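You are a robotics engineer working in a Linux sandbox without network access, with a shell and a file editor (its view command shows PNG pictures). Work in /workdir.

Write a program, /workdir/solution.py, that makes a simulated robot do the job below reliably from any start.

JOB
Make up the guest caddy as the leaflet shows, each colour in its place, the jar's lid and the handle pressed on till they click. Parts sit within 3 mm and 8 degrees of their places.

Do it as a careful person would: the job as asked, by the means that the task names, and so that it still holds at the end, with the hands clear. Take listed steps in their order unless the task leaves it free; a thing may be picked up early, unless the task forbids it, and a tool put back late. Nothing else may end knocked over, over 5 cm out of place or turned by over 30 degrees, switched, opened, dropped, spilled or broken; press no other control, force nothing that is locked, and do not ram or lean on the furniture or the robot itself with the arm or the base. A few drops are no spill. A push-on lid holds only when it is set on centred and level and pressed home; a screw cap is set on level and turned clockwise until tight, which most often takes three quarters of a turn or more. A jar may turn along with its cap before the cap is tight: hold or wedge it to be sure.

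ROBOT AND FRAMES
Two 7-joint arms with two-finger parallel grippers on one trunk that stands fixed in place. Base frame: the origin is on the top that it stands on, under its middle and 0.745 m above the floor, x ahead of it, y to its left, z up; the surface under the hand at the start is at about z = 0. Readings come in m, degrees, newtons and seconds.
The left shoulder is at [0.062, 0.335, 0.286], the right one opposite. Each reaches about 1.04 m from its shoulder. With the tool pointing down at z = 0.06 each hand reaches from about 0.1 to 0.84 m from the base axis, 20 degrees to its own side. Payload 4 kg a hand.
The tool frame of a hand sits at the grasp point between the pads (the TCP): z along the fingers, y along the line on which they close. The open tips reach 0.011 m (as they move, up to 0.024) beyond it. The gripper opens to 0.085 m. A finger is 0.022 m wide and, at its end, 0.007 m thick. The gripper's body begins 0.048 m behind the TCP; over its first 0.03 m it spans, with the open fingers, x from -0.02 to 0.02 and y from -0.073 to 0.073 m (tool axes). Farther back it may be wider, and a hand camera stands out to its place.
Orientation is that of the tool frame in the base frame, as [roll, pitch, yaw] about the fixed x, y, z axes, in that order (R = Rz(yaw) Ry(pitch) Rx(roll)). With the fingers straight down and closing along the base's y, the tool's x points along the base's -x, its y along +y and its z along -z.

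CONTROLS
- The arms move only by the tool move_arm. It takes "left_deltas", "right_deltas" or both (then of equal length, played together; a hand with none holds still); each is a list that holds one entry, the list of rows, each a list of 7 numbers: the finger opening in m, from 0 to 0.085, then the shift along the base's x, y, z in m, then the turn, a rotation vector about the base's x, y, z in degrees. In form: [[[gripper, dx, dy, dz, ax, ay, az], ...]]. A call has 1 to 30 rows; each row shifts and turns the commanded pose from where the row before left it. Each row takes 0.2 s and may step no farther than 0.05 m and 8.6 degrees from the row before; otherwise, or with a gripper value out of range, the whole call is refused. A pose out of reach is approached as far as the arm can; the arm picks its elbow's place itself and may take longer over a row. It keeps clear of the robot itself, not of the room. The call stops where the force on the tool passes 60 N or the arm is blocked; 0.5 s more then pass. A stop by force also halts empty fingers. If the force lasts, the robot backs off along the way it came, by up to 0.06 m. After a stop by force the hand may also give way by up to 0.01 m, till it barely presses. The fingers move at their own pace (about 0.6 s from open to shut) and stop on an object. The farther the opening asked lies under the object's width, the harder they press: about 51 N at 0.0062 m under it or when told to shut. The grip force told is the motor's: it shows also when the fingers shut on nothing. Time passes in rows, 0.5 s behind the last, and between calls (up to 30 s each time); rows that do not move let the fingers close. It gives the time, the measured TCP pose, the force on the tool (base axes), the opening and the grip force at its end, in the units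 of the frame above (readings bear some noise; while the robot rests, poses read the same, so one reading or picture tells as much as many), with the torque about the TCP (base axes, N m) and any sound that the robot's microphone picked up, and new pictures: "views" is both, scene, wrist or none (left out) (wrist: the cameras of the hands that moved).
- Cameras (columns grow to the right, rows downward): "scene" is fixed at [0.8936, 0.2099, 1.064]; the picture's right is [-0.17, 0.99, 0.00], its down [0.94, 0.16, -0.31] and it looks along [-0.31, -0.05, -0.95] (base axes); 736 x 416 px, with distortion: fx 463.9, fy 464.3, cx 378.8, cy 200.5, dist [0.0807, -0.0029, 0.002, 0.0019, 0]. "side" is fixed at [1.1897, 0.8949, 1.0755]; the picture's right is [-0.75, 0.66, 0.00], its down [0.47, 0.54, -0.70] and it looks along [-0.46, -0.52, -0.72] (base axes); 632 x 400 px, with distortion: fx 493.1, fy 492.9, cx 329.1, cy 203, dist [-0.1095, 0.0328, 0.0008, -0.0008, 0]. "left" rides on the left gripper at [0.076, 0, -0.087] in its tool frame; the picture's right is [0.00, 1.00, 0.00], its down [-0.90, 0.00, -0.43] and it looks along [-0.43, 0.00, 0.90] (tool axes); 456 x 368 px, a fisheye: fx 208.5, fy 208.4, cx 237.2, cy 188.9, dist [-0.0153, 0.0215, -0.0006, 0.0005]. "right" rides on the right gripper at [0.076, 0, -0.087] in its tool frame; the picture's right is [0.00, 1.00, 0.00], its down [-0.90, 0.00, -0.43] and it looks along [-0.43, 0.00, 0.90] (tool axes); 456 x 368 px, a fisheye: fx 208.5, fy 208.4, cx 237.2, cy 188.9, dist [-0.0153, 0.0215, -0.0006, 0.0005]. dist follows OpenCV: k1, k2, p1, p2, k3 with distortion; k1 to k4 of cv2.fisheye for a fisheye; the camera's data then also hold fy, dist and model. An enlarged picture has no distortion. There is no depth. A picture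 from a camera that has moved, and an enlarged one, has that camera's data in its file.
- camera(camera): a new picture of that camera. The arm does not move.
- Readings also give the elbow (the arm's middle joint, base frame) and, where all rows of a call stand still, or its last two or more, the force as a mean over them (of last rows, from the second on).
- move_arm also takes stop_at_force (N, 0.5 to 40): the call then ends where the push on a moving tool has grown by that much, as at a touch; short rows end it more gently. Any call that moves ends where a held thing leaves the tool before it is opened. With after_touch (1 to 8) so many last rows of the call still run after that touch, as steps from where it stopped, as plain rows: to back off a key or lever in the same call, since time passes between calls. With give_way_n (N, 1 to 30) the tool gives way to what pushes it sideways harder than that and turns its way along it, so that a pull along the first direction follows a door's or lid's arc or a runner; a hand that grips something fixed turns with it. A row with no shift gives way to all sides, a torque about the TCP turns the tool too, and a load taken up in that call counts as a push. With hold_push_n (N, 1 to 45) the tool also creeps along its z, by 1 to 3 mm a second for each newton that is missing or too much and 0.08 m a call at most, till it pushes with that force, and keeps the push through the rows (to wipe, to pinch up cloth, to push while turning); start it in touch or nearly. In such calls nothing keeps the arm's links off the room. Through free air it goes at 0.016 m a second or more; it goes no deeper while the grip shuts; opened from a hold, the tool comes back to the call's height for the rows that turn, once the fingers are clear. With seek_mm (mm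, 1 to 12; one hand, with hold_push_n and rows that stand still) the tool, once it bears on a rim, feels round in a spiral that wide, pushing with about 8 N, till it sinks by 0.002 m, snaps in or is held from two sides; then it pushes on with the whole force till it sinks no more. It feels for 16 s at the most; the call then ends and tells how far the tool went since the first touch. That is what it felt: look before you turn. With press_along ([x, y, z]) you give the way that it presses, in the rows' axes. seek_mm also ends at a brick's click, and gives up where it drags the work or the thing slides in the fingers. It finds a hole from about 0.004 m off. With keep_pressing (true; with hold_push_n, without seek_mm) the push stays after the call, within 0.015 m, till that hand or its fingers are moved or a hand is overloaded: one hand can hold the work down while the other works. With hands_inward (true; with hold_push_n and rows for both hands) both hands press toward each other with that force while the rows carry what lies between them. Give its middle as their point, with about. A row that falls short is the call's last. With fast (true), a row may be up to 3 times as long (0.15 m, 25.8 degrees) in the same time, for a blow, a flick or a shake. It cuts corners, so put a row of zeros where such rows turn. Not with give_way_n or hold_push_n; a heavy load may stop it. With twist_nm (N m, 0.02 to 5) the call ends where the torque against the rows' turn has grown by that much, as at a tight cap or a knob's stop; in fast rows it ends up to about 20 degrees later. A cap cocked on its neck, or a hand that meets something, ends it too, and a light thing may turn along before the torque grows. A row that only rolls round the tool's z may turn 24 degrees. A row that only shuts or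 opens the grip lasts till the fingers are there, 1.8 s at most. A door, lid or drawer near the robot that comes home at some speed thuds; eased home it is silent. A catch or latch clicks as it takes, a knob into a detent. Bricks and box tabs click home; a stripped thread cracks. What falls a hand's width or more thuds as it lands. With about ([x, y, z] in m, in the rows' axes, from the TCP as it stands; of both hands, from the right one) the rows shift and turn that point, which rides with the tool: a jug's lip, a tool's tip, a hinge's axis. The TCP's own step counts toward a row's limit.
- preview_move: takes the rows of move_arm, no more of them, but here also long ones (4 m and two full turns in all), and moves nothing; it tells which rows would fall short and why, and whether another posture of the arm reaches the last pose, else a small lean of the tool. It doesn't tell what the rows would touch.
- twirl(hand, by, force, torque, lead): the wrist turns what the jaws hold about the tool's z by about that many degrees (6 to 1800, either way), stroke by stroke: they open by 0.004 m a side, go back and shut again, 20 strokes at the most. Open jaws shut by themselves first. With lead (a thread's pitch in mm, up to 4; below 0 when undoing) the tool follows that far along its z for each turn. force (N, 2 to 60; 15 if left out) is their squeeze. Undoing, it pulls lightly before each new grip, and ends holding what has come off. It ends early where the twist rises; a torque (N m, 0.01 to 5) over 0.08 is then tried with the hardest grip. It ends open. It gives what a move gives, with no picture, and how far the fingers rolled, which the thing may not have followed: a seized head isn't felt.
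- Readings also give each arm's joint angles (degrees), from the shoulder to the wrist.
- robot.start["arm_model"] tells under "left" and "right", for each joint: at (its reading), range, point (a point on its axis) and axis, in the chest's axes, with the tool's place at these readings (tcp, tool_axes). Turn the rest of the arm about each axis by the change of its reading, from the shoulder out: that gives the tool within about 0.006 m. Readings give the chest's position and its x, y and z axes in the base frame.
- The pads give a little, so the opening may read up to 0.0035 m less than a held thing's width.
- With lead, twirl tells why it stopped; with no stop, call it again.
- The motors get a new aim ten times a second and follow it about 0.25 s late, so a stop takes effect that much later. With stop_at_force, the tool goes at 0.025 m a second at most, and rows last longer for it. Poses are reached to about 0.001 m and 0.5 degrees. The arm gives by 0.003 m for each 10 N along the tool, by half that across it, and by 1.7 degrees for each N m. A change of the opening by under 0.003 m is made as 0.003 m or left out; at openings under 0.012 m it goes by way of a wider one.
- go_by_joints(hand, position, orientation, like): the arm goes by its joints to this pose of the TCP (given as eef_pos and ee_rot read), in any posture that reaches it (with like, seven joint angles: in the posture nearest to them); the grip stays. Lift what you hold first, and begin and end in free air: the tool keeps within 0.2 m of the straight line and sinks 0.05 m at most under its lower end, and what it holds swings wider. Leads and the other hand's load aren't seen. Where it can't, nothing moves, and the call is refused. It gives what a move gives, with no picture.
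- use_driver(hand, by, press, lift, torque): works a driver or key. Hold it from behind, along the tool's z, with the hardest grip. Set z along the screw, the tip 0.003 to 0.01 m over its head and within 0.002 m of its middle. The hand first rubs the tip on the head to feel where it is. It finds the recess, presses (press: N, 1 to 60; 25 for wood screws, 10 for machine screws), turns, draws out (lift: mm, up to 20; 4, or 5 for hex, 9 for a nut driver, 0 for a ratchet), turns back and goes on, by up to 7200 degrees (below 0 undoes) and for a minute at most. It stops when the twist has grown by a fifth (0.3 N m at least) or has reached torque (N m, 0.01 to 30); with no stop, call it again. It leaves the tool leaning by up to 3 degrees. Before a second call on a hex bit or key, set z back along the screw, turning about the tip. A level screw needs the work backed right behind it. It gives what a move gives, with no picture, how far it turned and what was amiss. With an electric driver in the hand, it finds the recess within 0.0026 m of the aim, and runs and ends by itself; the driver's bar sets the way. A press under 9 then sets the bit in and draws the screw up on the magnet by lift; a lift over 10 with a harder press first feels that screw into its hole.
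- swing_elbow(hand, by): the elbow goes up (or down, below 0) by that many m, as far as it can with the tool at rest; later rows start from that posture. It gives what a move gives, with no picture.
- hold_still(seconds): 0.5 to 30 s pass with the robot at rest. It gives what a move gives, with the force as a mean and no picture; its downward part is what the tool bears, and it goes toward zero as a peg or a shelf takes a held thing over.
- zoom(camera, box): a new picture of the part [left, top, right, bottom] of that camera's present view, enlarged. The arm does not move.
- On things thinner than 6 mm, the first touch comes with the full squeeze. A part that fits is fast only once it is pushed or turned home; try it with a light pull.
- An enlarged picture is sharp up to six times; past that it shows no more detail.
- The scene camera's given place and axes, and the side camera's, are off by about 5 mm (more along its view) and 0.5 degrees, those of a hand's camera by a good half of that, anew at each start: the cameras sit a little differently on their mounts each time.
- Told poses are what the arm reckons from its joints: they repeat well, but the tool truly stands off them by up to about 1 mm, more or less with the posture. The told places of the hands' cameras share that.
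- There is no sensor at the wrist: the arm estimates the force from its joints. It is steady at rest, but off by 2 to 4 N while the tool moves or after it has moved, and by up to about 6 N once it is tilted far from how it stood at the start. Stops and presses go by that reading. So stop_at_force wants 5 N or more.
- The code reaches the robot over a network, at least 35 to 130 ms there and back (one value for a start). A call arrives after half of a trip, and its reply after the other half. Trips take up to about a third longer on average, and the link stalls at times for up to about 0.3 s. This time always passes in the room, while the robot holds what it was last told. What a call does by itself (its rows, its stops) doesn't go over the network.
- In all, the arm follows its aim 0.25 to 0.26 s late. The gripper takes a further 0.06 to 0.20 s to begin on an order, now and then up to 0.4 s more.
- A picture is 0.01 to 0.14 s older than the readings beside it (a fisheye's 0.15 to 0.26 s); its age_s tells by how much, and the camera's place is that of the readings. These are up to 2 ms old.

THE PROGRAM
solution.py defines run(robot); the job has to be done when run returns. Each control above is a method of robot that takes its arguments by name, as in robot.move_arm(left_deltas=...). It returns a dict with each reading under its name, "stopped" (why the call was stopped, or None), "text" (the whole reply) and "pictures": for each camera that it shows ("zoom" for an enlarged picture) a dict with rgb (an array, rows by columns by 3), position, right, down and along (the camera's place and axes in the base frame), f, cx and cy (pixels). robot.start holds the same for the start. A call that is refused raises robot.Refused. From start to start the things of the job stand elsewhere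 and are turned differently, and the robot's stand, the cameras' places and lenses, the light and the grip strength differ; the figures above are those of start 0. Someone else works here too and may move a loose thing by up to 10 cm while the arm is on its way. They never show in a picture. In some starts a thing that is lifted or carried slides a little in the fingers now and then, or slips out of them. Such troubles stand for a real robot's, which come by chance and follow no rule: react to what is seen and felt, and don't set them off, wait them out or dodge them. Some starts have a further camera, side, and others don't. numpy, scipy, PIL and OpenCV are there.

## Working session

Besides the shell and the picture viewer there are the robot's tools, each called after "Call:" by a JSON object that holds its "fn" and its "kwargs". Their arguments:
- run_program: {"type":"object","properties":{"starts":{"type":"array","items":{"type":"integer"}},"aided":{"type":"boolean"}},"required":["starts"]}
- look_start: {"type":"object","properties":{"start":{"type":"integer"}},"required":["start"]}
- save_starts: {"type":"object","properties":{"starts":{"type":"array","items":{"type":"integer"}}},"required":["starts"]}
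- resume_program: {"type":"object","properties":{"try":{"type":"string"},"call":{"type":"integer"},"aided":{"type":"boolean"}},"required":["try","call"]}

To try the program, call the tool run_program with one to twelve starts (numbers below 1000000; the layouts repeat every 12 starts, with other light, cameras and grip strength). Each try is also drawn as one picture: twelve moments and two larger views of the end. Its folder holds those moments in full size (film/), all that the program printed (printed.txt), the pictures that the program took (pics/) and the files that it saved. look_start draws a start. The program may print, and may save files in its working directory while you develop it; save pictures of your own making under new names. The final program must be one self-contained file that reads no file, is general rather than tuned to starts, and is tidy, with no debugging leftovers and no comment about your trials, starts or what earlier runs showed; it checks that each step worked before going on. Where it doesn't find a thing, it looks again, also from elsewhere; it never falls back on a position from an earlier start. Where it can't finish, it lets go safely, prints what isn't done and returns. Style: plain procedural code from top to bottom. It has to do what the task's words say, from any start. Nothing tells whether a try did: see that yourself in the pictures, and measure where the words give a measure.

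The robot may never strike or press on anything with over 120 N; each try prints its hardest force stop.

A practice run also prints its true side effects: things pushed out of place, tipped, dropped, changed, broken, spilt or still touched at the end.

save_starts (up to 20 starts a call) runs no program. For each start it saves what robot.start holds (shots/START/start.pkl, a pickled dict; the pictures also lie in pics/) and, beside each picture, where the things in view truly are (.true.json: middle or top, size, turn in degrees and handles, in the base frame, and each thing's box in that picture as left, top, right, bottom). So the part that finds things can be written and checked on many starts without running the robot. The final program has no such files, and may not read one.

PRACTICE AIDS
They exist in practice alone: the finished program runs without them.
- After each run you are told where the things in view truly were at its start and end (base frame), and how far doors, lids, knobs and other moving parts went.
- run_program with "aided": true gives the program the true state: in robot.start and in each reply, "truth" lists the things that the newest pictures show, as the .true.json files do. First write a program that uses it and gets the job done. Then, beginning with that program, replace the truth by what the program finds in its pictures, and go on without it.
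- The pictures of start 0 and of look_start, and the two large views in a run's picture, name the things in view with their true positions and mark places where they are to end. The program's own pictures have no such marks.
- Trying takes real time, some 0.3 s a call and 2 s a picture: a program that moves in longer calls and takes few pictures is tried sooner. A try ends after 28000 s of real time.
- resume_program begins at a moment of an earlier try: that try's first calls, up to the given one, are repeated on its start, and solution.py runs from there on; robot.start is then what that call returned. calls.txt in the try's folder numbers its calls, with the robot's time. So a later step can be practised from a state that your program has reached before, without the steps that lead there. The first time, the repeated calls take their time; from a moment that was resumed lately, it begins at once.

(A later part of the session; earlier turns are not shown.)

```bash
cd /workdir; ls -la . src dev runs; cat src/10_shapes.py
```

```text
.:
total 60
drwxr-xr-x  8 agent agent  4096 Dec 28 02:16 .
drwxr-xr-x 22 root  root   4096 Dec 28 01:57 ..
drwxr-xr-x  3 agent agent  4096 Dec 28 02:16 dev
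drwxr-xr-x  2 agent agent  4096 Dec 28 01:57 pics
drwxr-xr-x  5 agent agent  4096 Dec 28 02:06 runs
drwxr-xr-x 34 agent agent  4096 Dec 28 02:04 shots
-rw-r--r--  1 agent agent 20577 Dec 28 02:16 solution.py
drwxr-xr-x  2 agent agent  4096 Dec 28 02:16 src
drwxr-xr-x  3 agent agent  4096 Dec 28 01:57 start0

dev:
total 65632
drwxr-xr-x 3 agent agent     4096 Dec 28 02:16 .
drwxr-xr-x 8 agent agent     4096 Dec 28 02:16 ..
-rw-r--r-- 1 agent agent 48938633 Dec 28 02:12 C.pkl
drwxr-xr-x 2 agent agent     4096 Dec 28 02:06 __pycache__
-rw-r--r-- 1 agent agent  3730574 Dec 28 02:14 a.png
-rw-r--r-- 1 agent agent  2891652 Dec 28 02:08 b.png
-rw-r--r-- 1 agent agent     2753 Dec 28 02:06 base.py
-rw-r--r-- 1 agent agent      333 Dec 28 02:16 build.py
-rw-r--r-- 1 agent agent  2973627 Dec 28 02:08 c.png
-rw-r--r-- 1 agent agent  2667527 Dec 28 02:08 d.png
-rw-r--r-- 1 agent agent  2642108 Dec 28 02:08 e.png
-rw-r--r-- 1 agent agent  3264755 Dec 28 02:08 f.png
-rw-r--r-- 1 agent agent     5883 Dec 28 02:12 geo.py
-rw-r--r-- 1 agent agent     2594 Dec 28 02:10 m1.py
-rw-r--r-- 1 agent agent     1536 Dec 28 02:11 m2.py
-rw-r--r-- 1 agent agent     2131 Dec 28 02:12 m3.py
-rw-r--r-- 1 agent agent     1320 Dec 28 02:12 m4.py
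-rw-r--r-- 1 agent agent      489 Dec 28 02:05 mont.py
-rw-r--r-- 1 agent agent    20577 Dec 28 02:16 sol.py
-rw-r--r-- 1 agent agent      454 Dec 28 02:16 t_tray.py
-rw-r--r-- 1 agent agent      635 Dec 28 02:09 tri.py
-rw-r--r-- 1 agent agent     1210 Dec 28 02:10 x1.pkl

runs:
total 20
drwxr-xr-x 5 agent agent 4096 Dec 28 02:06 .
drwxr-xr-x 8 agent agent 4096 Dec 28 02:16 ..
drwxr-xr-x 4 agent agent 4096 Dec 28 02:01 002_start0
drwxr-xr-x 4 agent agent 4096 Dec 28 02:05 004_start10
drwxr-xr-x 4 agent agent 4096 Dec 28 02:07 005_start10

src:
total 36
drwxr-xr-x 2 agent agent  4096 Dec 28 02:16 .
drwxr-xr-x 8 agent agent  4096 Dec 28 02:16 ..
-rw-r--r-- 1 agent agent 10110 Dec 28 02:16 10_shapes.py
-rw-r--r-- 1 agent agent 10100 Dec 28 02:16 20_vision.py
-rw-r--r-- 1 agent agent   368 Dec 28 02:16 30_motion.py
"""Makes up the guest caddy in the order of its leaflet.

Every part has a small model of its edges. The parts are found by colour, measured by fitting
the model to enlarged pictures, measured again in the hand, and lowered in under force watch.
The tray's frame has its origin on the mat under the tray's middle, x toward the front row,
y along the tray. A part's frame has its origin in the middle of its underside.
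"""
from types import SimpleNamespace

import cv2
import numpy as np
from scipy.optimize import least_squares
from scipy.spatial.transform import Rotation

MM = 0.001
DEG = np.pi / 180
HANDS = ("left", "right")
SHOULDER = {"left": np.array([0.062, 0.335, 0.286]), "right": np.array([0.062, -0.335, 0.286])}
HAND_LENGTH = 0.307
ARM_REACH = 0.722
OPEN = 0.085
MAT_Z = 0.012
FLOOR = 4.3

state = SimpleNamespace()


# ---------------------------------------------------------------- frames

def frame(x=0.0, y=0.0, z=0.0, yaw=0.0):
    pose = np.eye(4)
    pose[:3, :3] = Rotation.from_euler("z", yaw, degrees=True).as_matrix()
    pose[:3, 3] = x, y, z
    return pose


def twist(six):
    """The pose that shifts by six[:3] and turns by the rotation vector six[3:]."""
    pose = np.eye(4)
    pose[:3, :3] = Rotation.from_rotvec(six[3:]).as_matrix()
    pose[:3, 3] = six[:3]
    return pose


def turned(axis, degrees):
    return twist(np.r_[0, 0, 0, np.eye(3)[axis] * degrees * DEG])


def inverse(pose):
    return np.linalg.inv(pose)


def carry(pose, points):
    return np.asarray(points) @ pose[:3, :3].T + pose[:3, 3]


def raised(pose, height):
    return frame(z=height) @ pose


def yaw_of(pose):
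    """Heading of a pose, taken from its y axis, which is level for parts and tools alike."""
    return np.degrees(np.arctan2(-pose[0, 1], pose[1, 1]))


def tilt_of(pose):
    return np.degrees(np.arccos(np.clip(pose[2, 2], -1, 1)))


def turn_between(start, end):
    return Rotation.from_matrix(end[:3, :3] @ start[:3, :3].T).as_rotvec(degrees=True)


def pointing_down(x, y, z, yaw):
    return frame(x, y, z, yaw) @ turned(1, 180)


# ---------------------------------------------------------------- models, in mm

def block(middle, half, edges=True):
    return ("box" if edges else "mass", np.array(middle) * MM, np.array(half) * MM)


def rod(middle, radius, half, axis=2, ends=False):
    return ("drum" if ends else "rod", np.array(middle) * MM, radius * MM, half * MM, axis)


def line(start, end):
    return ("line", np.array(start) * MM, np.array(end) * MM)


def ring(middle, radius):
    return ("ring", np.array(middle) * MM, radius * MM)


def rectangle(a, b, z):
    return [edge for s in (-1, 1) for edge in (line((s * a, -b, z), (s * a, b, z)),
                                               line((-a, s * b, z), (a, s * b, z)))]


def tray_shape():
    shape = rectangle(73.5, 130.9, 30) + rectangle(64.85, 122.1, 30) + rectangle(64.55, 121.8, FLOOR)
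    for s in (-1, 1):
        shape += [block((s * 69.1, 0, 15), (4.4, 130.9, 15), False),
                  block((0, s * 126.4, 15), (73.5, 4.5, 15), False),
                  rod((0, s * 138.5, 17), 7.5, 11.5), ring((0, s * 138.5, 30.6), 7.5),
                  ring((0, s * 138.5, 30.6), 6), ring((0, s * 138.5, 28.9), 4.6)]
        for side in (-3.7, 3.7):
            shape.append(line((side, s * 122, 30), (side, s * 126, 30)))
            shape += [line((s * 64.8, y + side, 30), (s * 68.8, y + side, 30)) for y in (-33.2, 33.2)]
    return shape


def divider_shape(half_length, notches, low, high):
    shape = [block((0, 0, 17), (2.9, half_length, 16.9))]
    for y in [notch + side for notch in notches for side in (-3.7, 3.7)]:
        shape += [line((x, y, low), (x, y, high)) for x in (-2.9, 2.9)]
        shape += [line((-2.9, y, z), (2.9, y, z)) for z in (low, high)]
    return shape


def holder_shape(half_length, hole_y, hole_radius):
    holes = [ring((0, s * hole_y, 43.8), hole_radius) for s in (-1, 1)]
    return [block((0, 0, 22), (28.9, half_length, 21.9))] + holes


def soap_shape(radius=6.5):
    core = np.array([20, 31, 11]) - radius
    shape = []
    for k in range(3):
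        u, v = np.eye(3)[(k + 1) % 3], np.eye(3)[(k + 2) % 3]
        shape.append(block((0, 0, 11), core + radius * np.eye(3)[k], False))
        shape += [rod((a * u + b * v) * core + (0, 0, 11), radius, core[k], k) for a in (-1, 1) for b in (-1, 1)]
    return shape


def handle_shape():
    shape = [rod((0, 0, 126), 9, 50, 1, True)]
    for s in (-1, 1):
        shape += [rod((0, s * 138.5, 53), 4, 53), rod((0, s * 85, 125), 4, 35, 1),
                  block((0, s * 130, 116), (4, 10, 10), False)]
    return shape


SHAPES = {
    "tray": tray_shape(),
    "long divider": divider_shape(124.4, (-33.2, 33.2), 17, 33.9),
    "short divider": divider_shape(67.4, (0,), 0.1, 17),
    "bottle block": holder_shape(40.9, 19.75, 15),
    "brush block": holder_shape(28.4, 15, 6.2),
    "dish": [block((0, 0, 22), (28.9, 40.9, 21.9))] + rectangle(23, 34, 43.9),
    "bottle": [rod((0, 0, 31.3), 13.5, 31, 2, True), rod((0, 0, 75.3), 11, 8, 2, True),
               rod((0, 0, 65), 10, 3)],
    "brush": [rod((0, 0, 48), 4.9, 48), block((0, 0, 115), (2.1, 4.6, 12.8)),
              block((6.35, 0, 115.8), (4.2, 4.05, 10))],
    "jar": [rod((0, 0, 25), 27.4, 24.7, 2, True), rod((0, 0, 53.5), 24.4, 4),
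            ring((0, 0, 57.5), 24.4), ring((0, 0, 57.5), 22.3)],
    "lid": [rod((0, 0, 6.6), 27.45, 6.5, 2, True), ring((0, 0, 14.9), 26.1)],
    "soap": soap_shape(),
    "carton": [block((0, 0, 35), (27.5, 20, 34.9))],
    "handle": handle_shape(),
}


def tip_of(opening):
    """How far the finger tips reach beyond the TCP: they swing on an arc."""
    return np.sqrt(0.0575 ** 2 - (0.037 - (0.0854 - opening) / 2) ** 2) - 0.033


def gripper_shape(opening):
    """Boxes round the fingers, knuckles, body, camera and wrist, in the tool's frame."""
    pad, tip = opening / MM / 2, tip_of(opening) / MM
    spans = [(-20, 20, -65, 65, -90, -52), (-40, 40, -40, 40, -150, -63),
             (40, 100, -24, 24, -125, -72), (-48, 48, -48, 48, -320, -130)]
    for low, high, depth, x in ((0, 13, 7.5, 11), (13, 24, 11, 11), (24, 38, 17, 14), (38, 62, 32, 20)):
        inner = pad + (3 if low >= 38 else 0)
        spans += [(-x, x, *sorted((s * inner, s * (pad + depth))), tip - high, tip - low) for s in (-1, 1)]
    spans = np.array(spans, float)
    return [block((s[::2] + s[1::2]) / 2, (s[1::2] - s[::2]) / 2, False) for s in spans]


def extent(piece):
    """Middle and half sizes of the box round a solid piece of a model; None for a mere edge."""
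    if piece[0] in ("box", "mass"):
        return piece[1], piece[2]
    if piece[0] in ("rod", "drum"):
        return piece[1], np.where(np.arange(3) == piece[4], piece[3], piece[2])
    return None


CORNERS = np.array([(a, b, c) for a in (-1, 1) for b in (-1, 1) for c in (-1, 1)])


def bounds(shape):
    """Middle and half sizes of the box round a whole model."""
    corners = np.vstack([e[0] + CORNERS * e[1] for e in map(extent, shape) if e])
    return (corners.max(0) + corners.min(0)) / 2, (corners.max(0) - corners.min(0)) / 2


def outline(shape, eye, step):
    """Points on the edges and silhouettes of a model as seen from eye, and the edges' directions."""
    points, directions = [], []

    def add_line(start, end):
        length = np.linalg.norm(end - start)
        count = max(2, int(length / step))
        margin = min(0.2, 0.0015 / length)
        points.append(start + np.linspace(margin, 1 - margin, count)[:, None] * (end - start))
        directions.append(np.tile((end - start) / length, (count, 1)))

    def add_ring(middle, radius, k):
        u, v = np.eye(3)[(k + 1) % 3], np.eye(3)[(k + 2) % 3]
        angle = np.linspace(0, 2 * np.pi, max(16, int(2 * np.pi * radius / step)), endpoint=False)[:, None]
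        points.append(middle + radius * (np.cos(angle) * u + np.sin(angle) * v))
        directions.append(np.cos(angle) * v - np.sin(angle) * u)

    for kind, first, *rest in shape:
        if kind == "line":
            add_line(first, rest[0])
        elif kind == "ring":
            add_ring(first, rest[0], 2)
        elif kind == "box":
            for k in range(3):
                for corner in CORNERS[CORNERS[:, k] < 0]:
                    add_line(first + corner * rest[0], first + (corner + 2 * np.eye(3)[k]) * rest[0])
        elif kind in ("rod", "drum"):
            radius, half, k = rest
            axis = np.eye(3)[k]
            toward = (eye - first) * (1 - axis)
            distance = np.linalg.norm(toward)
            for s in (-1, 1):
                if kind == "drum":
                    add_ring(first + s * half * axis, radius, k)
                if distance > radius:
                    near = radius / distance
                    flank = radius * (near * toward + s * np.sqrt(1 - near ** 2) * np.cross(axis, toward)) / distance
                    add_line(first + flank - half * axis, first + flank + half * axis)
    return np.vstack(points), np.vstack(directions)


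def hidden_by(shape, pose, eye, points, swell=-0.3 * MM):
    """Which of the points lie behind a model at that pose, as seen from eye."""
    back = inverse(pose)
    eye = carry(back, eye)
    rays = carry(back, points) - eye
    rays[np.abs(rays) < 1e-9] = 1e-9
    hidden = np.zeros(len(rays), bool)
    for piece in shape:
        if not extent(piece):
            continue
        middle, half = extent(piece)
        origin = eye - middle
        a, b = (-half - swell - origin) / rays, (half + swell - origin) / rays
        enter, leave = np.minimum(a, b).max(1), np.maximum(a, b).min(1)
        if piece[0] in ("rod", "drum"):
            flat = np.arange(3) != piece[4]
            square, mixed = (rays[:, flat] ** 2).sum(1), rays[:, flat] @ origin[flat]
            root = np.sqrt(np.maximum(mixed ** 2 - square * (origin[flat] @ origin[flat] - (piece[2] + swell) ** 2), 0))
            enter, leave = np.maximum(enter, (-mixed - root) / square), np.minimum(leave, (root - mixed) / square)
        hidden |= (enter < leave) & (enter < 1) & (leave > 0)
    return hidden
```

```bash
cd /workdir; cat src/20_vision.py; cat src/30_motion.py; cat dev/build.py; cat dev/base.py
```

```text
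# ---------------------------------------------------------------- pictures

def told_pose(picture):
    pose = np.eye(4)
    u, _, vt = np.linalg.svd(np.array([picture["right"], picture["down"], picture["along"]]).T)
    pose[:3, :3], pose[:3, 3] = u @ vt, picture["position"]
    return pose


def make_view(camera, picture):
    """A picture with its camera's corrected pose and the hands that may stand in its way."""
    rgb = np.asarray(picture["rgb"], np.float32)
    told = told_pose(picture)
    return SimpleNamespace(camera=camera, lens=picture, told=told, pose=told @ state.mount[camera],
                           soft=cv2.GaussianBlur(16 * np.sqrt(rgb + 8), (0, 0), 0.8),
                           hands=[(gripper_shape(width_of(h)), tool_pose(h), h) for h in HANDS])


def project(lens, pose, points):
    """Pixels of points for a camera at that pose; far outside the picture for points behind it."""
    local = (np.asarray(points) - pose[:3, 3]) @ pose[:3, :3]
    ahead = np.maximum(local[..., 2], 1e-4)
    x, y = local[..., 0] / ahead, local[..., 1] / ahead
    square = x * x + y * y
    if lens.get("model") == "fisheye":
        radius = np.sqrt(square) + 1e-9
        angle = np.arctan(radius)
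        scale = angle * np.polyval([*lens["dist"][::-1], 1], angle ** 2) / radius
        x, y = x * scale, y * scale
    elif lens.get("model") == "radial":
        k1, k2, p1, p2, k3 = lens["dist"]
        scale = np.polyval([k3, k2, k1, 1], np.minimum(square, 2))
        x, y = (x * scale + 2 * p1 * x * y + p2 * (square + 2 * x * x),
                y * scale + p1 * (square + 2 * y * y) + 2 * p2 * x * y)
    return np.stack([lens["f"] * x + lens["cx"] - 0.5, lens.get("fy", lens["f"]) * y + lens["cy"] - 0.5], -1)


def pixels_at(view, image, points):
    """The picture's values at a two-dimensional array of points."""
    where = np.clip(project(view.lens, view.pose, points), -1e4, 1e4).astype(np.float32)
    return cv2.remap(image, where[..., 0], where[..., 1], cv2.INTER_LINEAR, borderMode=cv2.BORDER_REPLICATE)


def in_sight(view, points, cover=()):
    """Which points lie in the picture and behind neither a hand nor one of the covering models."""
    where = project(view.lens, view.pose, points)
    seen = ((where > 3) & (where < np.array(view.soft.shape[1::-1]) - 4)).all(1)
    if view.lens.get("model") == "fisheye":
        seen &= np.hypot(*(where - (view.lens["cx"], view.lens["cy"])).T) < 1.08 * view.lens["f"]
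    for shape, pose, hand in view.hands:
        own = hand == view.camera
        pieces = shape[:1] + shape[4:] if own else shape
        seen[seen] = ~hidden_by(pieces, pose, view.pose[:3, 3], points[seen], (0.5 if own else 6) * MM)
    for shape, pose in cover:
        seen[seen] = ~hidden_by(shape, pose, view.pose[:3, 3], points[seen])
    return seen


def look(camera):
    state.now = state.now | state.robot.camera(camera=camera)
    return make_view(camera, state.now["pictures"][camera])


def look_at(camera, points):
    """An enlarged picture round the points; the whole picture if they are out of its field."""
    lens = state.robot.start["pictures"][camera]
    told = tool_pose(camera) @ state.seat[camera] if camera in HANDS else told_pose(lens)
    where = project(lens, told @ state.mount[camera], points)
    size = np.array(lens["rgb"].shape[1::-1])
    low, high = np.clip(where.min(0) - 2, 0, size), np.clip(where.max(0) + 2, 0, size)
    if (high - low).min() < 4:
        return look(camera)
    grow = np.maximum(40 - (high - low), 0) / 2
    box = np.r_[np.maximum(low - grow, 0), np.minimum(high + grow, size)]
    state.now = state.now | state.robot.zoom(camera=camera, box=box.tolist())
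    return make_view(camera, state.now["pictures"]["zoom"])


def box_round(shape, pose, margin):
    middle, half = bounds(shape)
    return carry(pose, middle + CORNERS * (half + margin))


# ---------------------------------------------------------------- fitting a model to pictures

STEPS = 41


def edge_profiles(shape, pose, views, reach, cover):
    """Edge strength across the model's visible edges, up to reach to either side of each point.

    Returns the points, the directions of search, the profiles and each point's size of a pixel.
    """
    found = []
    spacing = max(1.5 * MM, bounds(shape)[1].max() / 30)
    for view in views:
        eye = view.pose[:3, 3]
        points, along = outline(shape, carry(inverse(pose), eye), spacing)
        points, along = carry(pose, points), along @ pose[:3, :3].T
        rays = points - eye
        across = np.cross(rays, along)
        lean = np.linalg.norm(across, axis=1) / np.linalg.norm(rays, axis=1)
        keep = (lean > 0.15) & in_sight(view, points, [(shape, pose), *cover])
        if not keep.any():
            continue
        points, along, across, lean = points[keep], along[keep], across[keep], lean[keep]
        across /= np.linalg.norm(across, axis=1)[:, None]
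        shift = project(view.lens, view.pose, points + 1e-4 * across) - project(view.lens, view.pose, points)
        pixel = 1e-4 / np.linalg.norm(shift, axis=1)
        stride = np.maximum(pixel, reach / (STEPS // 2))[:, None, None] * 0.7
        grid = points[:, None] + np.linspace(-reach, reach, STEPS)[:, None] * across[:, None]
        slide = np.minimum(2.5 * pixel / lean, 1.5 * MM)[:, None, None] * along[:, None]
        change = sum(s * pixels_at(view, view.soft, grid + s * stride * across[:, None] + k * slide)
                     for s in (-1, 1) for k in (-1, 0, 1))
        found.append((points, across, np.linalg.norm(change, axis=2) / 3, pixel))
    return [np.concatenate(column) for column in zip(*found)]


def fit(shape, pose, views, doubt, axes=None, cover=()):
    """Fits a model's pose to the edges in the views.

    doubt is how far the pose may be off: three shifts (mm) and three turns (degrees), in the
    axes and about the origin of the frame axes (by default level, at the model's middle).
    Returns the pose and the share of the visible outline that lies on an edge.
    """
    doubt = np.array(doubt) * np.repeat([MM, DEG], 3) + 1e-7
    middle, half = bounds(shape)
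    axes = frame(*carry(pose, middle)) if axes is None else axes
    start, moved = inverse(axes) @ pose, np.zeros(6)
    draws = np.random.default_rng(0).uniform(-1, 1, (1500, 6))
    draws *= np.linspace(0, 1, len(draws))[:, None] ** 0.2
    spread = max(doubt[:3].max(), doubt[3:].max() * half.max())
    scales = [0.5 ** k for k in range(7) if spread * 0.5 ** k > 0.7 * MM]
    support = 0.0
    for scale in scales + [0, 0, 0]:
        reach = max(1.5 * spread * scale, 1.6 * MM)
        profiles = edge_profiles(shape, pose, views, reach, cover)
        if not profiles or len(profiles[0]) < 12:
            return pose, 0.0
        points, across, strength, pixel = profiles
        across = across @ axes[:3, :3]
        effect = np.c_[across, np.cross(carry(inverse(axes), points) - moved[:3], across)]
        level = strength / (strength + 10)
        rows = np.arange(len(points))
        if scale:
            some = rows[::1 + len(rows) // 500]
            level = cv2.GaussianBlur(level, (0, 1), 1.5)
            step = np.zeros(6)
            for share in (1, 0.5, 0.25):
                tries = step + draws * doubt * scale * share
                index = np.rint((tries @ effect[some].T / reach + 1) * (STEPS // 2)).astype(int)
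                score = level[some, np.clip(index, 0, STEPS - 1)].mean(1)
                step = tries[np.argmax(score - 0.01 * (((moved + tries) / doubt) ** 2).sum(1))]
        else:
            offsets = np.linspace(-reach, reach, STEPS)
            peaks = (strength >= np.roll(strength, 1, 1)) & (strength > np.roll(strength, -1, 1))
            peaks[:, [0, -1]] = False
            slack = np.maximum(pixel, 0.25 * MM)
            best = (peaks * level * np.exp(-0.5 * (offsets / (slack[:, None] + 0.4 * MM)) ** 2)).argmax(1)
            real = peaks[rows, best] & (strength[rows, best] > 4)
            weight, step = real * level[rows, best] / slack ** 2, np.zeros(6)
            for _ in range(4):
                miss = offsets[best] - effect @ step
                trust = weight / (1 + (miss / slack) ** 2) / 10
                normal = effect.T @ (effect * trust[:, None]) + np.diag(4 / doubt ** 2)
                step = np.linalg.solve(normal, effect.T @ (trust * offsets[best]) - 4 * moved / doubt ** 2)
            support = np.mean(real & (np.abs(miss) < slack + 0.15 * MM))
        turn = Rotation.from_rotvec(step[3:]) * Rotation.from_rotvec(moved[3:])
        moved = np.r_[moved[:3] + step[:3], turn.as_rotvec()]
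        pose = axes @ twist(moved) @ start
    return pose, support


# ---------------------------------------------------------------- finding the tray

def spot_tray(view):
    """The tray's rough pose from a far view: a wooden oblong on the mat, the long divider before it."""
    cell = 0.005
    x, y = np.meshgrid(np.arange(0.1, 1.0, cell), np.arange(-0.7, 0.7, cell), indexing="ij")
    ground = np.stack([x, y, np.full_like(x, MAT_Z + 0.02)], -1)
    colour = np.log(pixels_at(view, view.soft, ground))
    wood = np.clip(2 * colour[..., 0] - colour[..., 1] - colour[..., 2], -0.1, 0.55)
    wood[~in_sight(view, ground.reshape(-1, 3)).reshape(x.shape)] = 0.2
    u, v = np.meshgrid(*[np.arange(-40, 41) * cell] * 2, indexing="ij")
    best = (-np.inf, None)
    for yaw in range(0, 360, 3):
        a, b = np.moveaxis(carry(frame(yaw=-yaw), np.stack([u, v, 0 * u], -1))[..., :2], -1, 0)
        inside = (np.abs(a) < 0.074) & (np.abs(b) < 0.131)
        border = (np.abs(a) < 0.105) & (np.abs(b) < 0.16) & ~inside
        front, back = [(np.abs(a - s * 0.123) < 0.008) & (np.abs(b) < 0.12) for s in (1, -1)]
        pattern = inside / inside.sum() - border / border.sum() + 0.3 * (front / front.sum() - back / back.sum())
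        score = cv2.filter2D(wood, -1, pattern.astype(np.float32))
        at = np.unravel_index(score.argmax(), score.shape)
        if score[at] > best[0]:
            best = (score[at], frame(x[at], y[at], MAT_Z, yaw))
    return best[1], best[0]


# ---------------------------------------------------------------- moving

def tool_pose(hand):
    pose = np.eye(4)
    pose[:3, :3] = Rotation.from_euler("xyz", state.now[hand + "_ee_rot"], degrees=True).as_matrix()
    pose[:3, 3] = state.now[hand + "_eef_pos"]
    return pose


def width_of(hand):
    return float(np.clip(state.now[hand + "_width"], 0, OPEN))

import glob,sys
def source(): return ''.join(open(f).read() for f in sorted(glob.glob('/workdir/src/*.py'))).rstrip('\n')+'\n'
if __name__=='__main__':
    s=source()
    open('/workdir/dev/sol.py','w').write(s)
    for w in sys.argv[1:]: s+='\n\n'+open(f'/workdir/dev/w_{w}.py').read()
    open('/workdir/solution.py','w').write(s)
import numpy as np, cv2, pickle, os, time
from scipy.spatial.transform import Rotation as Rot
S={}
LOG=[]
def down(yaw):
    return Rot.from_euler('z',yaw,degrees=True).as_matrix()@np.diag([-1.,1,-1])
def pose(h):
    r=S['r']; return np.array(r[h+'_eef_pos']), Rot.from_euler('xyz',r[h+'_ee_rot'],degrees=True).as_matrix()
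def goto(robot,h,p,R,g=None,step=0.04,hold=0,**kw):
    p0,R0=pose(h)
    if g is not None: S[h+'g']=g
    g=S.get(h+'g',0.085)
    d=np.array(p)-p0; w=Rot.from_matrix(R@R0.T).as_rotvec(degrees=True)
    n=int(max(1,np.ceil(np.linalg.norm(d)/step),np.ceil(np.linalg.norm(w)/8)))
    rows=[[g,*(d/n),*(w/n)]]*n+[[g,0,0,0,0,0,0]]*hold
    rows=[[float(x) for x in r] for r in rows]
    for i in range(0,len(rows),30):
        S['r']=robot.move_arm(**{h+'_deltas':[rows[i:i+30]]},views='none',**kw)
    p1,R1=pose(h)
    r=S['r']
    print(h,'goto',np.round(p,4),'err',np.round((p1-p)*1e3,1),np.round(Rot.from_matrix(R1@R.T).as_rotvec(degrees=True),2),'F',r[h+'_force'],'w',r[h+'_width'],r[h+'_finger_force'],r['stopped'],'t',r['time'],r[h+'_joint angles'])
    return r
def shot(robot,cam,box=None,tag=''):
    r=robot.camera(camera=cam) if box is None else robot.zoom(camera=cam,box=[float(b) for b in box])
    p=dict(r['pictures'][cam if box is None else 'zoom'])
    p['cam']=cam;p['tag']=tag;p['box']=box;p['read']={k:v for k,v in r.items() if k not in('pictures',)}
    LOG.append(p); return p
def dump():
    pickle.dump(LOG,open('log.pkl','wb'))
def axes(p): return np.array([p['right'],p['down'],p['along']],float)
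def project(p,X):
    c=(np.atleast_2d(X)-p['position'])@axes(p).T
    x,y=c[:,0]/c[:,2],c[:,1]/c[:,2]
    m=p.get('model')
    if m=='fisheye':
        r=np.hypot(c[:,0],c[:,1])+1e-12; t=np.arctan2(r,c[:,2]); k=p['dist']
        s=t*(1+k[0]*t**2+k[1]*t**4+k[2]*t**6+k[3]*t**8)/r
        x,y=c[:,0]*s,c[:,1]*s
    elif m=='radial':
        k=p['dist']; r2=x*x+y*y; s=1+k[0]*r2+k[1]*r2**2+k[4]*r2**3
        x,y=x*s+2*k[2]*x*y+k[3]*(r2+2*x*x),y*s+k[2]*(r2+2*y*y)+2*k[3]*x*y
    return np.c_[p['f']*x+p['cx'],p.get('fy',p['f'])*y+p['cy']]
def camnow(robot,cam):
    p=dict(robot.start['pictures'][cam])
    if cam in('left','right'):
        t,R=pose(cam)
        p['position']=t+R@[0.076,0,-0.087]
        p['right']=R@[0,1,0]; p['down']=R@[-0.903,0,-0.43]; p['along']=R@[-0.43,0,0.903]
    return p
def zoomat(robot,cam,c,half,tag=''):
    p=camnow(robot,cam)
    half=np.broadcast_to(half,3)
    P=np.array(c)+np.array([[a,b,d] for a in(-1,1) for b in(-1,1) for d in(-1,1)])*half
    uv=project(p,P); H,W=p['rgb'].shape[:2]
    b=[max(0,uv[:,0].min()),max(0,uv[:,1].min()),min(W,uv[:,0].max()),min(H,uv[:,1].max())]
    try: return shot(robot,cam,b,tag)
    except robot.Refused as e: print('refused',e,b)
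```

View /workdir/start0/pics/000_scene.png

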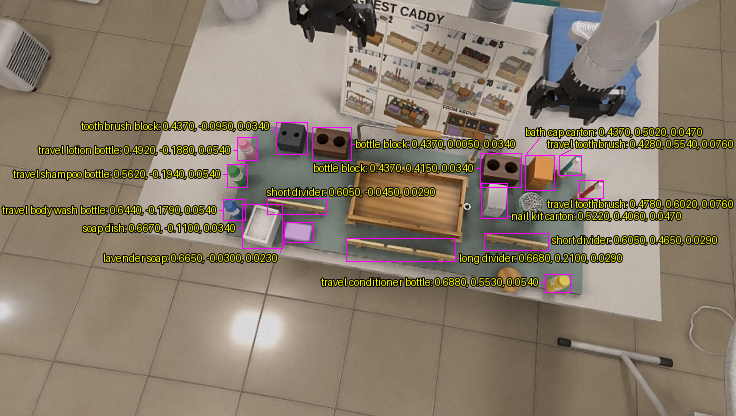

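```bash
cd /workdir; ls shots/0 shots/0/pics runs/005_start10 runs/005_start10/pics | head -60; cat shots/0/pics/*scene.true.json | head -c 5000; cat dev/m4.py dev/mont.py dev/t_tray.py
```

```text
runs/005_start10:
calls.txt
film
film.png
log.pkl
pics
printed.txt
solution.py

runs/005_start10/pics:
000_left.json
000_left.png
000_right.json
000_right.png
000_scene.json
000_scene.png
000_side.json
000_side.png
003_zoom.json
003_zoom.png
004_zoom.json
004_zoom.png
005_zoom.json
005_zoom.png
006_zoom.json
006_zoom.png
007_zoom.json
007_zoom.png
008_zoom.json
008_zoom.png
010_zoom.json
010_zoom.png
011_zoom.json
011_zoom.png
012_zoom.json
012_zoom.png
013_zoom.json
013_zoom.png
016_zoom.json
016_zoom.png
017_zoom.json
017_zoom.png
018_zoom.json
018_zoom.png
019_zoom.json
019_zoom.png
020_zoom.json
020_zoom.png
023_zoom.json
023_zoom.png
024_zoom.json
024_zoom.png
025_zoom.json
025_zoom.png
026_zoom.json
026_zoom.png
027_zoom.json
027_zoom.png
029_zoom.json
029_zoom.png
{"time_s": 0.0, "things": [{"name": "long divider", "centre": [0.668, 0.21, 0.029], "size": [0.249, 0.006, 0.034], "yaw": 90.0, "tilt": 0, "foot_top_z": [0.012, 0.046], "box": [346, 238, 455, 261]}, {"name": "short divider", "centre": [0.605, -0.045, 0.029], "size": [0.135, 0.006, 0.034], "yaw": 90.0, "tilt": 0, "foot_top_z": [0.012, 0.046], "box": [267, 198, 326, 214]}, {"name": "short divider", "centre": [0.605, 0.465, 0.029], "size": [0.135, 0.006, 0.034], "yaw": 90.0, "tilt": 0, "foot_top_z": [0.012, 0.046], "box": [484, 233, 548, 250]}, {"name": "bottle block", "centre": [0.437, 0.005, 0.034], "size": [0.082, 0.058, 0.044], "yaw": 90.0, "tilt": 0, "foot_top_z": [0.012, 0.056], "box": [312, 127, 351, 160]}, {"name": "bottle block", "centre": [0.437, 0.415, 0.034], "size": [0.082, 0.058, 0.044], "yaw": 90.0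, "tilt": 0, "foot_top_z": [0.012, 0.056], "box": [480, 153, 521, 187]}, {"name": "toothbrush block", "centre": [0.437, -0.095, 0.034], "size": [0.057, 0.058, 0.044], "yaw": 90.0, "tilt": 0, "foot_top_z": [0.012, 0.056], "box": [276, 122, 307, 154]}, {"name": "soap dish", "centre": [0.667, -0.11, 0.034], "size": [0.082, 0.058, 0.044], "yaw": 174.0, "tilt": 0, "foot_top_z": [0.012, 0.056], "box": [242, 204, 282, 248]}, {"name": "lavender soap", "centre": [0.665, -0.03, 0.023], "size": [0.062, 0.04, 0.022], "yaw": 90.0, "tilt": 0, "foot_top_z": [0.012, 0.034], "box": [284, 222, 313, 242]}, {"name": "travel shampoo bottle", "centre": [0.562, -0.194, 0.054], "size": [0.027, 0.027, 0.084], "yaw": 146.0, "tilt": 0, "foot_top_z": [0.012, 0.096], "box": [227, 164, 247, 187]}, {"name": "travel conditioner bottle", "centre": [0.688, 0.553, 0.054], "size": [0.027, 0.027, 0.084], "yaw": 137.0, "tilt": 0, "foot_top_z": [0.012, 0.096], "box": [545, 274, 570, 292]}, {"name": "travel body wash bottle", "centre": [0.644, -0.179, 0.054], "size": [0.027, 0.027, 0.084], "yaw": -74.0, "tilt": 0, "foot_top_z": [0.012, 0.096], "box": [223, 199, 245, 220]}, {"name": "travel lotion bottle", "centre": [0.492, -0.188, 0.054], "size": [0.027, 0.027, 0.084], "yaw": -65.0, "tilt": 0, "foot_top_z": [0.012, 0.096], "box": [237, 137, 257, 160]}, {"name": "travel toothbrush", "centre": [0.428, 0.554, 0.076], "size": [0.01, 0.016, 0.128], "yaw": 90.0, "tilt": 0, "foot_top_z": [0.012, 0.14], "box": [559, 155, 581, 175]}, {"name": "travel toothbrush", "centre": [0.478, 0.602, 0.076], "size": [0.01, 0.016, 0.128], "yaw": 90.0, "tilt": 0, "foot_top_z": [0.012, 0.14], "box": [579, 180, 603, 198]}, {"name": "bath cap carton", "centre": [0.437, 0.502, 0.047], "size": [0.04, 0.055, 0.07], "yaw": 90.0, "tilt": 0,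 "foot_top_z": [0.012, 0.082], "box": [525, 155, 554, 190]}, {"name": "nail kit carton", "centre": [0.522, 0.406, 0.047], "size": [0.04, 0.055, 0.07], "yaw": 90.0, "tilt": 0, "foot_top_z": [0.012, 0.082], "box": [481, 183, 507, 218]}]}from geo import *
def TR(s):
    k=s%12
    if k in(2,6): c=np.array([.550,-.041])
    elif k==5: c=np.array([.585,-.076])
    else: return frame(.545,.21)
    c=c-.123*np.array([1,-1])/2**.5; return frame(*c,0,-45)
def rect(p,T,z,x0=-.45,x1=.2,y0=-.5,y1=.5,res=.002):
    X,Y=np.meshgrid(np.arange(x0,x1,res),np.arange(y0,y1,res),indexing='ij')
    uv=project(p,app(T,np.c_[X.ravel(),Y.ravel(),np.full(X.size,z)])).reshape(*X.shape,2).astype(np.float32)
    return cv2.remap(p['rgb'],uv[...,0],uv[...,1],cv2.INTER_LINEAR)
if __name__=='__main__':
    ims=[]
    for s in range(12):
        d=pickle.load(open(f'../shots/{s}/start.pkl','rb'))
        im=rect(d['pictures']['scene'],TR(s),.012,x0=-.4,res=.0022)
        for x in(-.3,-.2,-.15,0,.15): cv2.line(im,(0,int((x+.4)/.0022)),(500,int((x+.4)/.0022)),(255,0,0),1)
        for y in(-.4,-.2,0,.2,.4): cv2.line(im,(int((y+.5)/.0022),0),(int((y+.5)/.0022),500),(255,0,0),1)
        ims.append(im)
    mont(ims,'a.png',4)
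    d=pickle.load(open('../shots/0/start.pkl','rb'))['pictures']
    from scipy.optimize import least_squares
    for a,b in[((547,35),(490,130)),((340,113),(345,165)),((504,153),(437,228)),((351,-3),(388,79))]:
        o=least_squares(lambda X:np.r_[project(d['scene'],X)[0]-a,project(d['side'],X)[0]-b],[.3,.2,.1]);print(o.x-[.545,.21,0],o.fun)
import cv2, numpy as np
def mont(ims,out,cols=4,labels=None,bgr=False):
    h=max(i.shape[0] for i in ims); w=max(i.shape[1] for i in ims)
    rows=(len(ims)+cols-1)//cols
    M=np.zeros((rows*h,cols*w,3),np.uint8)
    for k,i in enumerate(ims):
        i=np.ascontiguousarray(i if bgr else i[:,:,::-1]).copy()
        cv2.putText(i,str(labels[k] if labels else k),(4,16),0,0.5,(0,255,255),1)
        M[k//cols*h:k//cols*h+i.shape[0],k%cols*w:k%cols*w+i.shape[1]]=i
    cv2.imwrite(out,M)
from sol import *
import pickle,glob,time,os
from m4 import TR
for s in sorted(int(os.path.basename(d)) for d in glob.glob('../shots/*')):
    d=pickle.load(open(f'../shots/{s}/start.pkl','rb'));state.now=d;state.mount={c:np.eye(4) for c in d['pictures']}
    t=time.time();v=make_view('scene',d['pictures']['scene']);T,sc=spot_tray(v);E=inverse(TR(s))@T
    print(s,np.round(E[:2,3]*1e3),round(yaw_of(E),1),round(sc,2),round(time.time()-t,1),end=' | ')
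```

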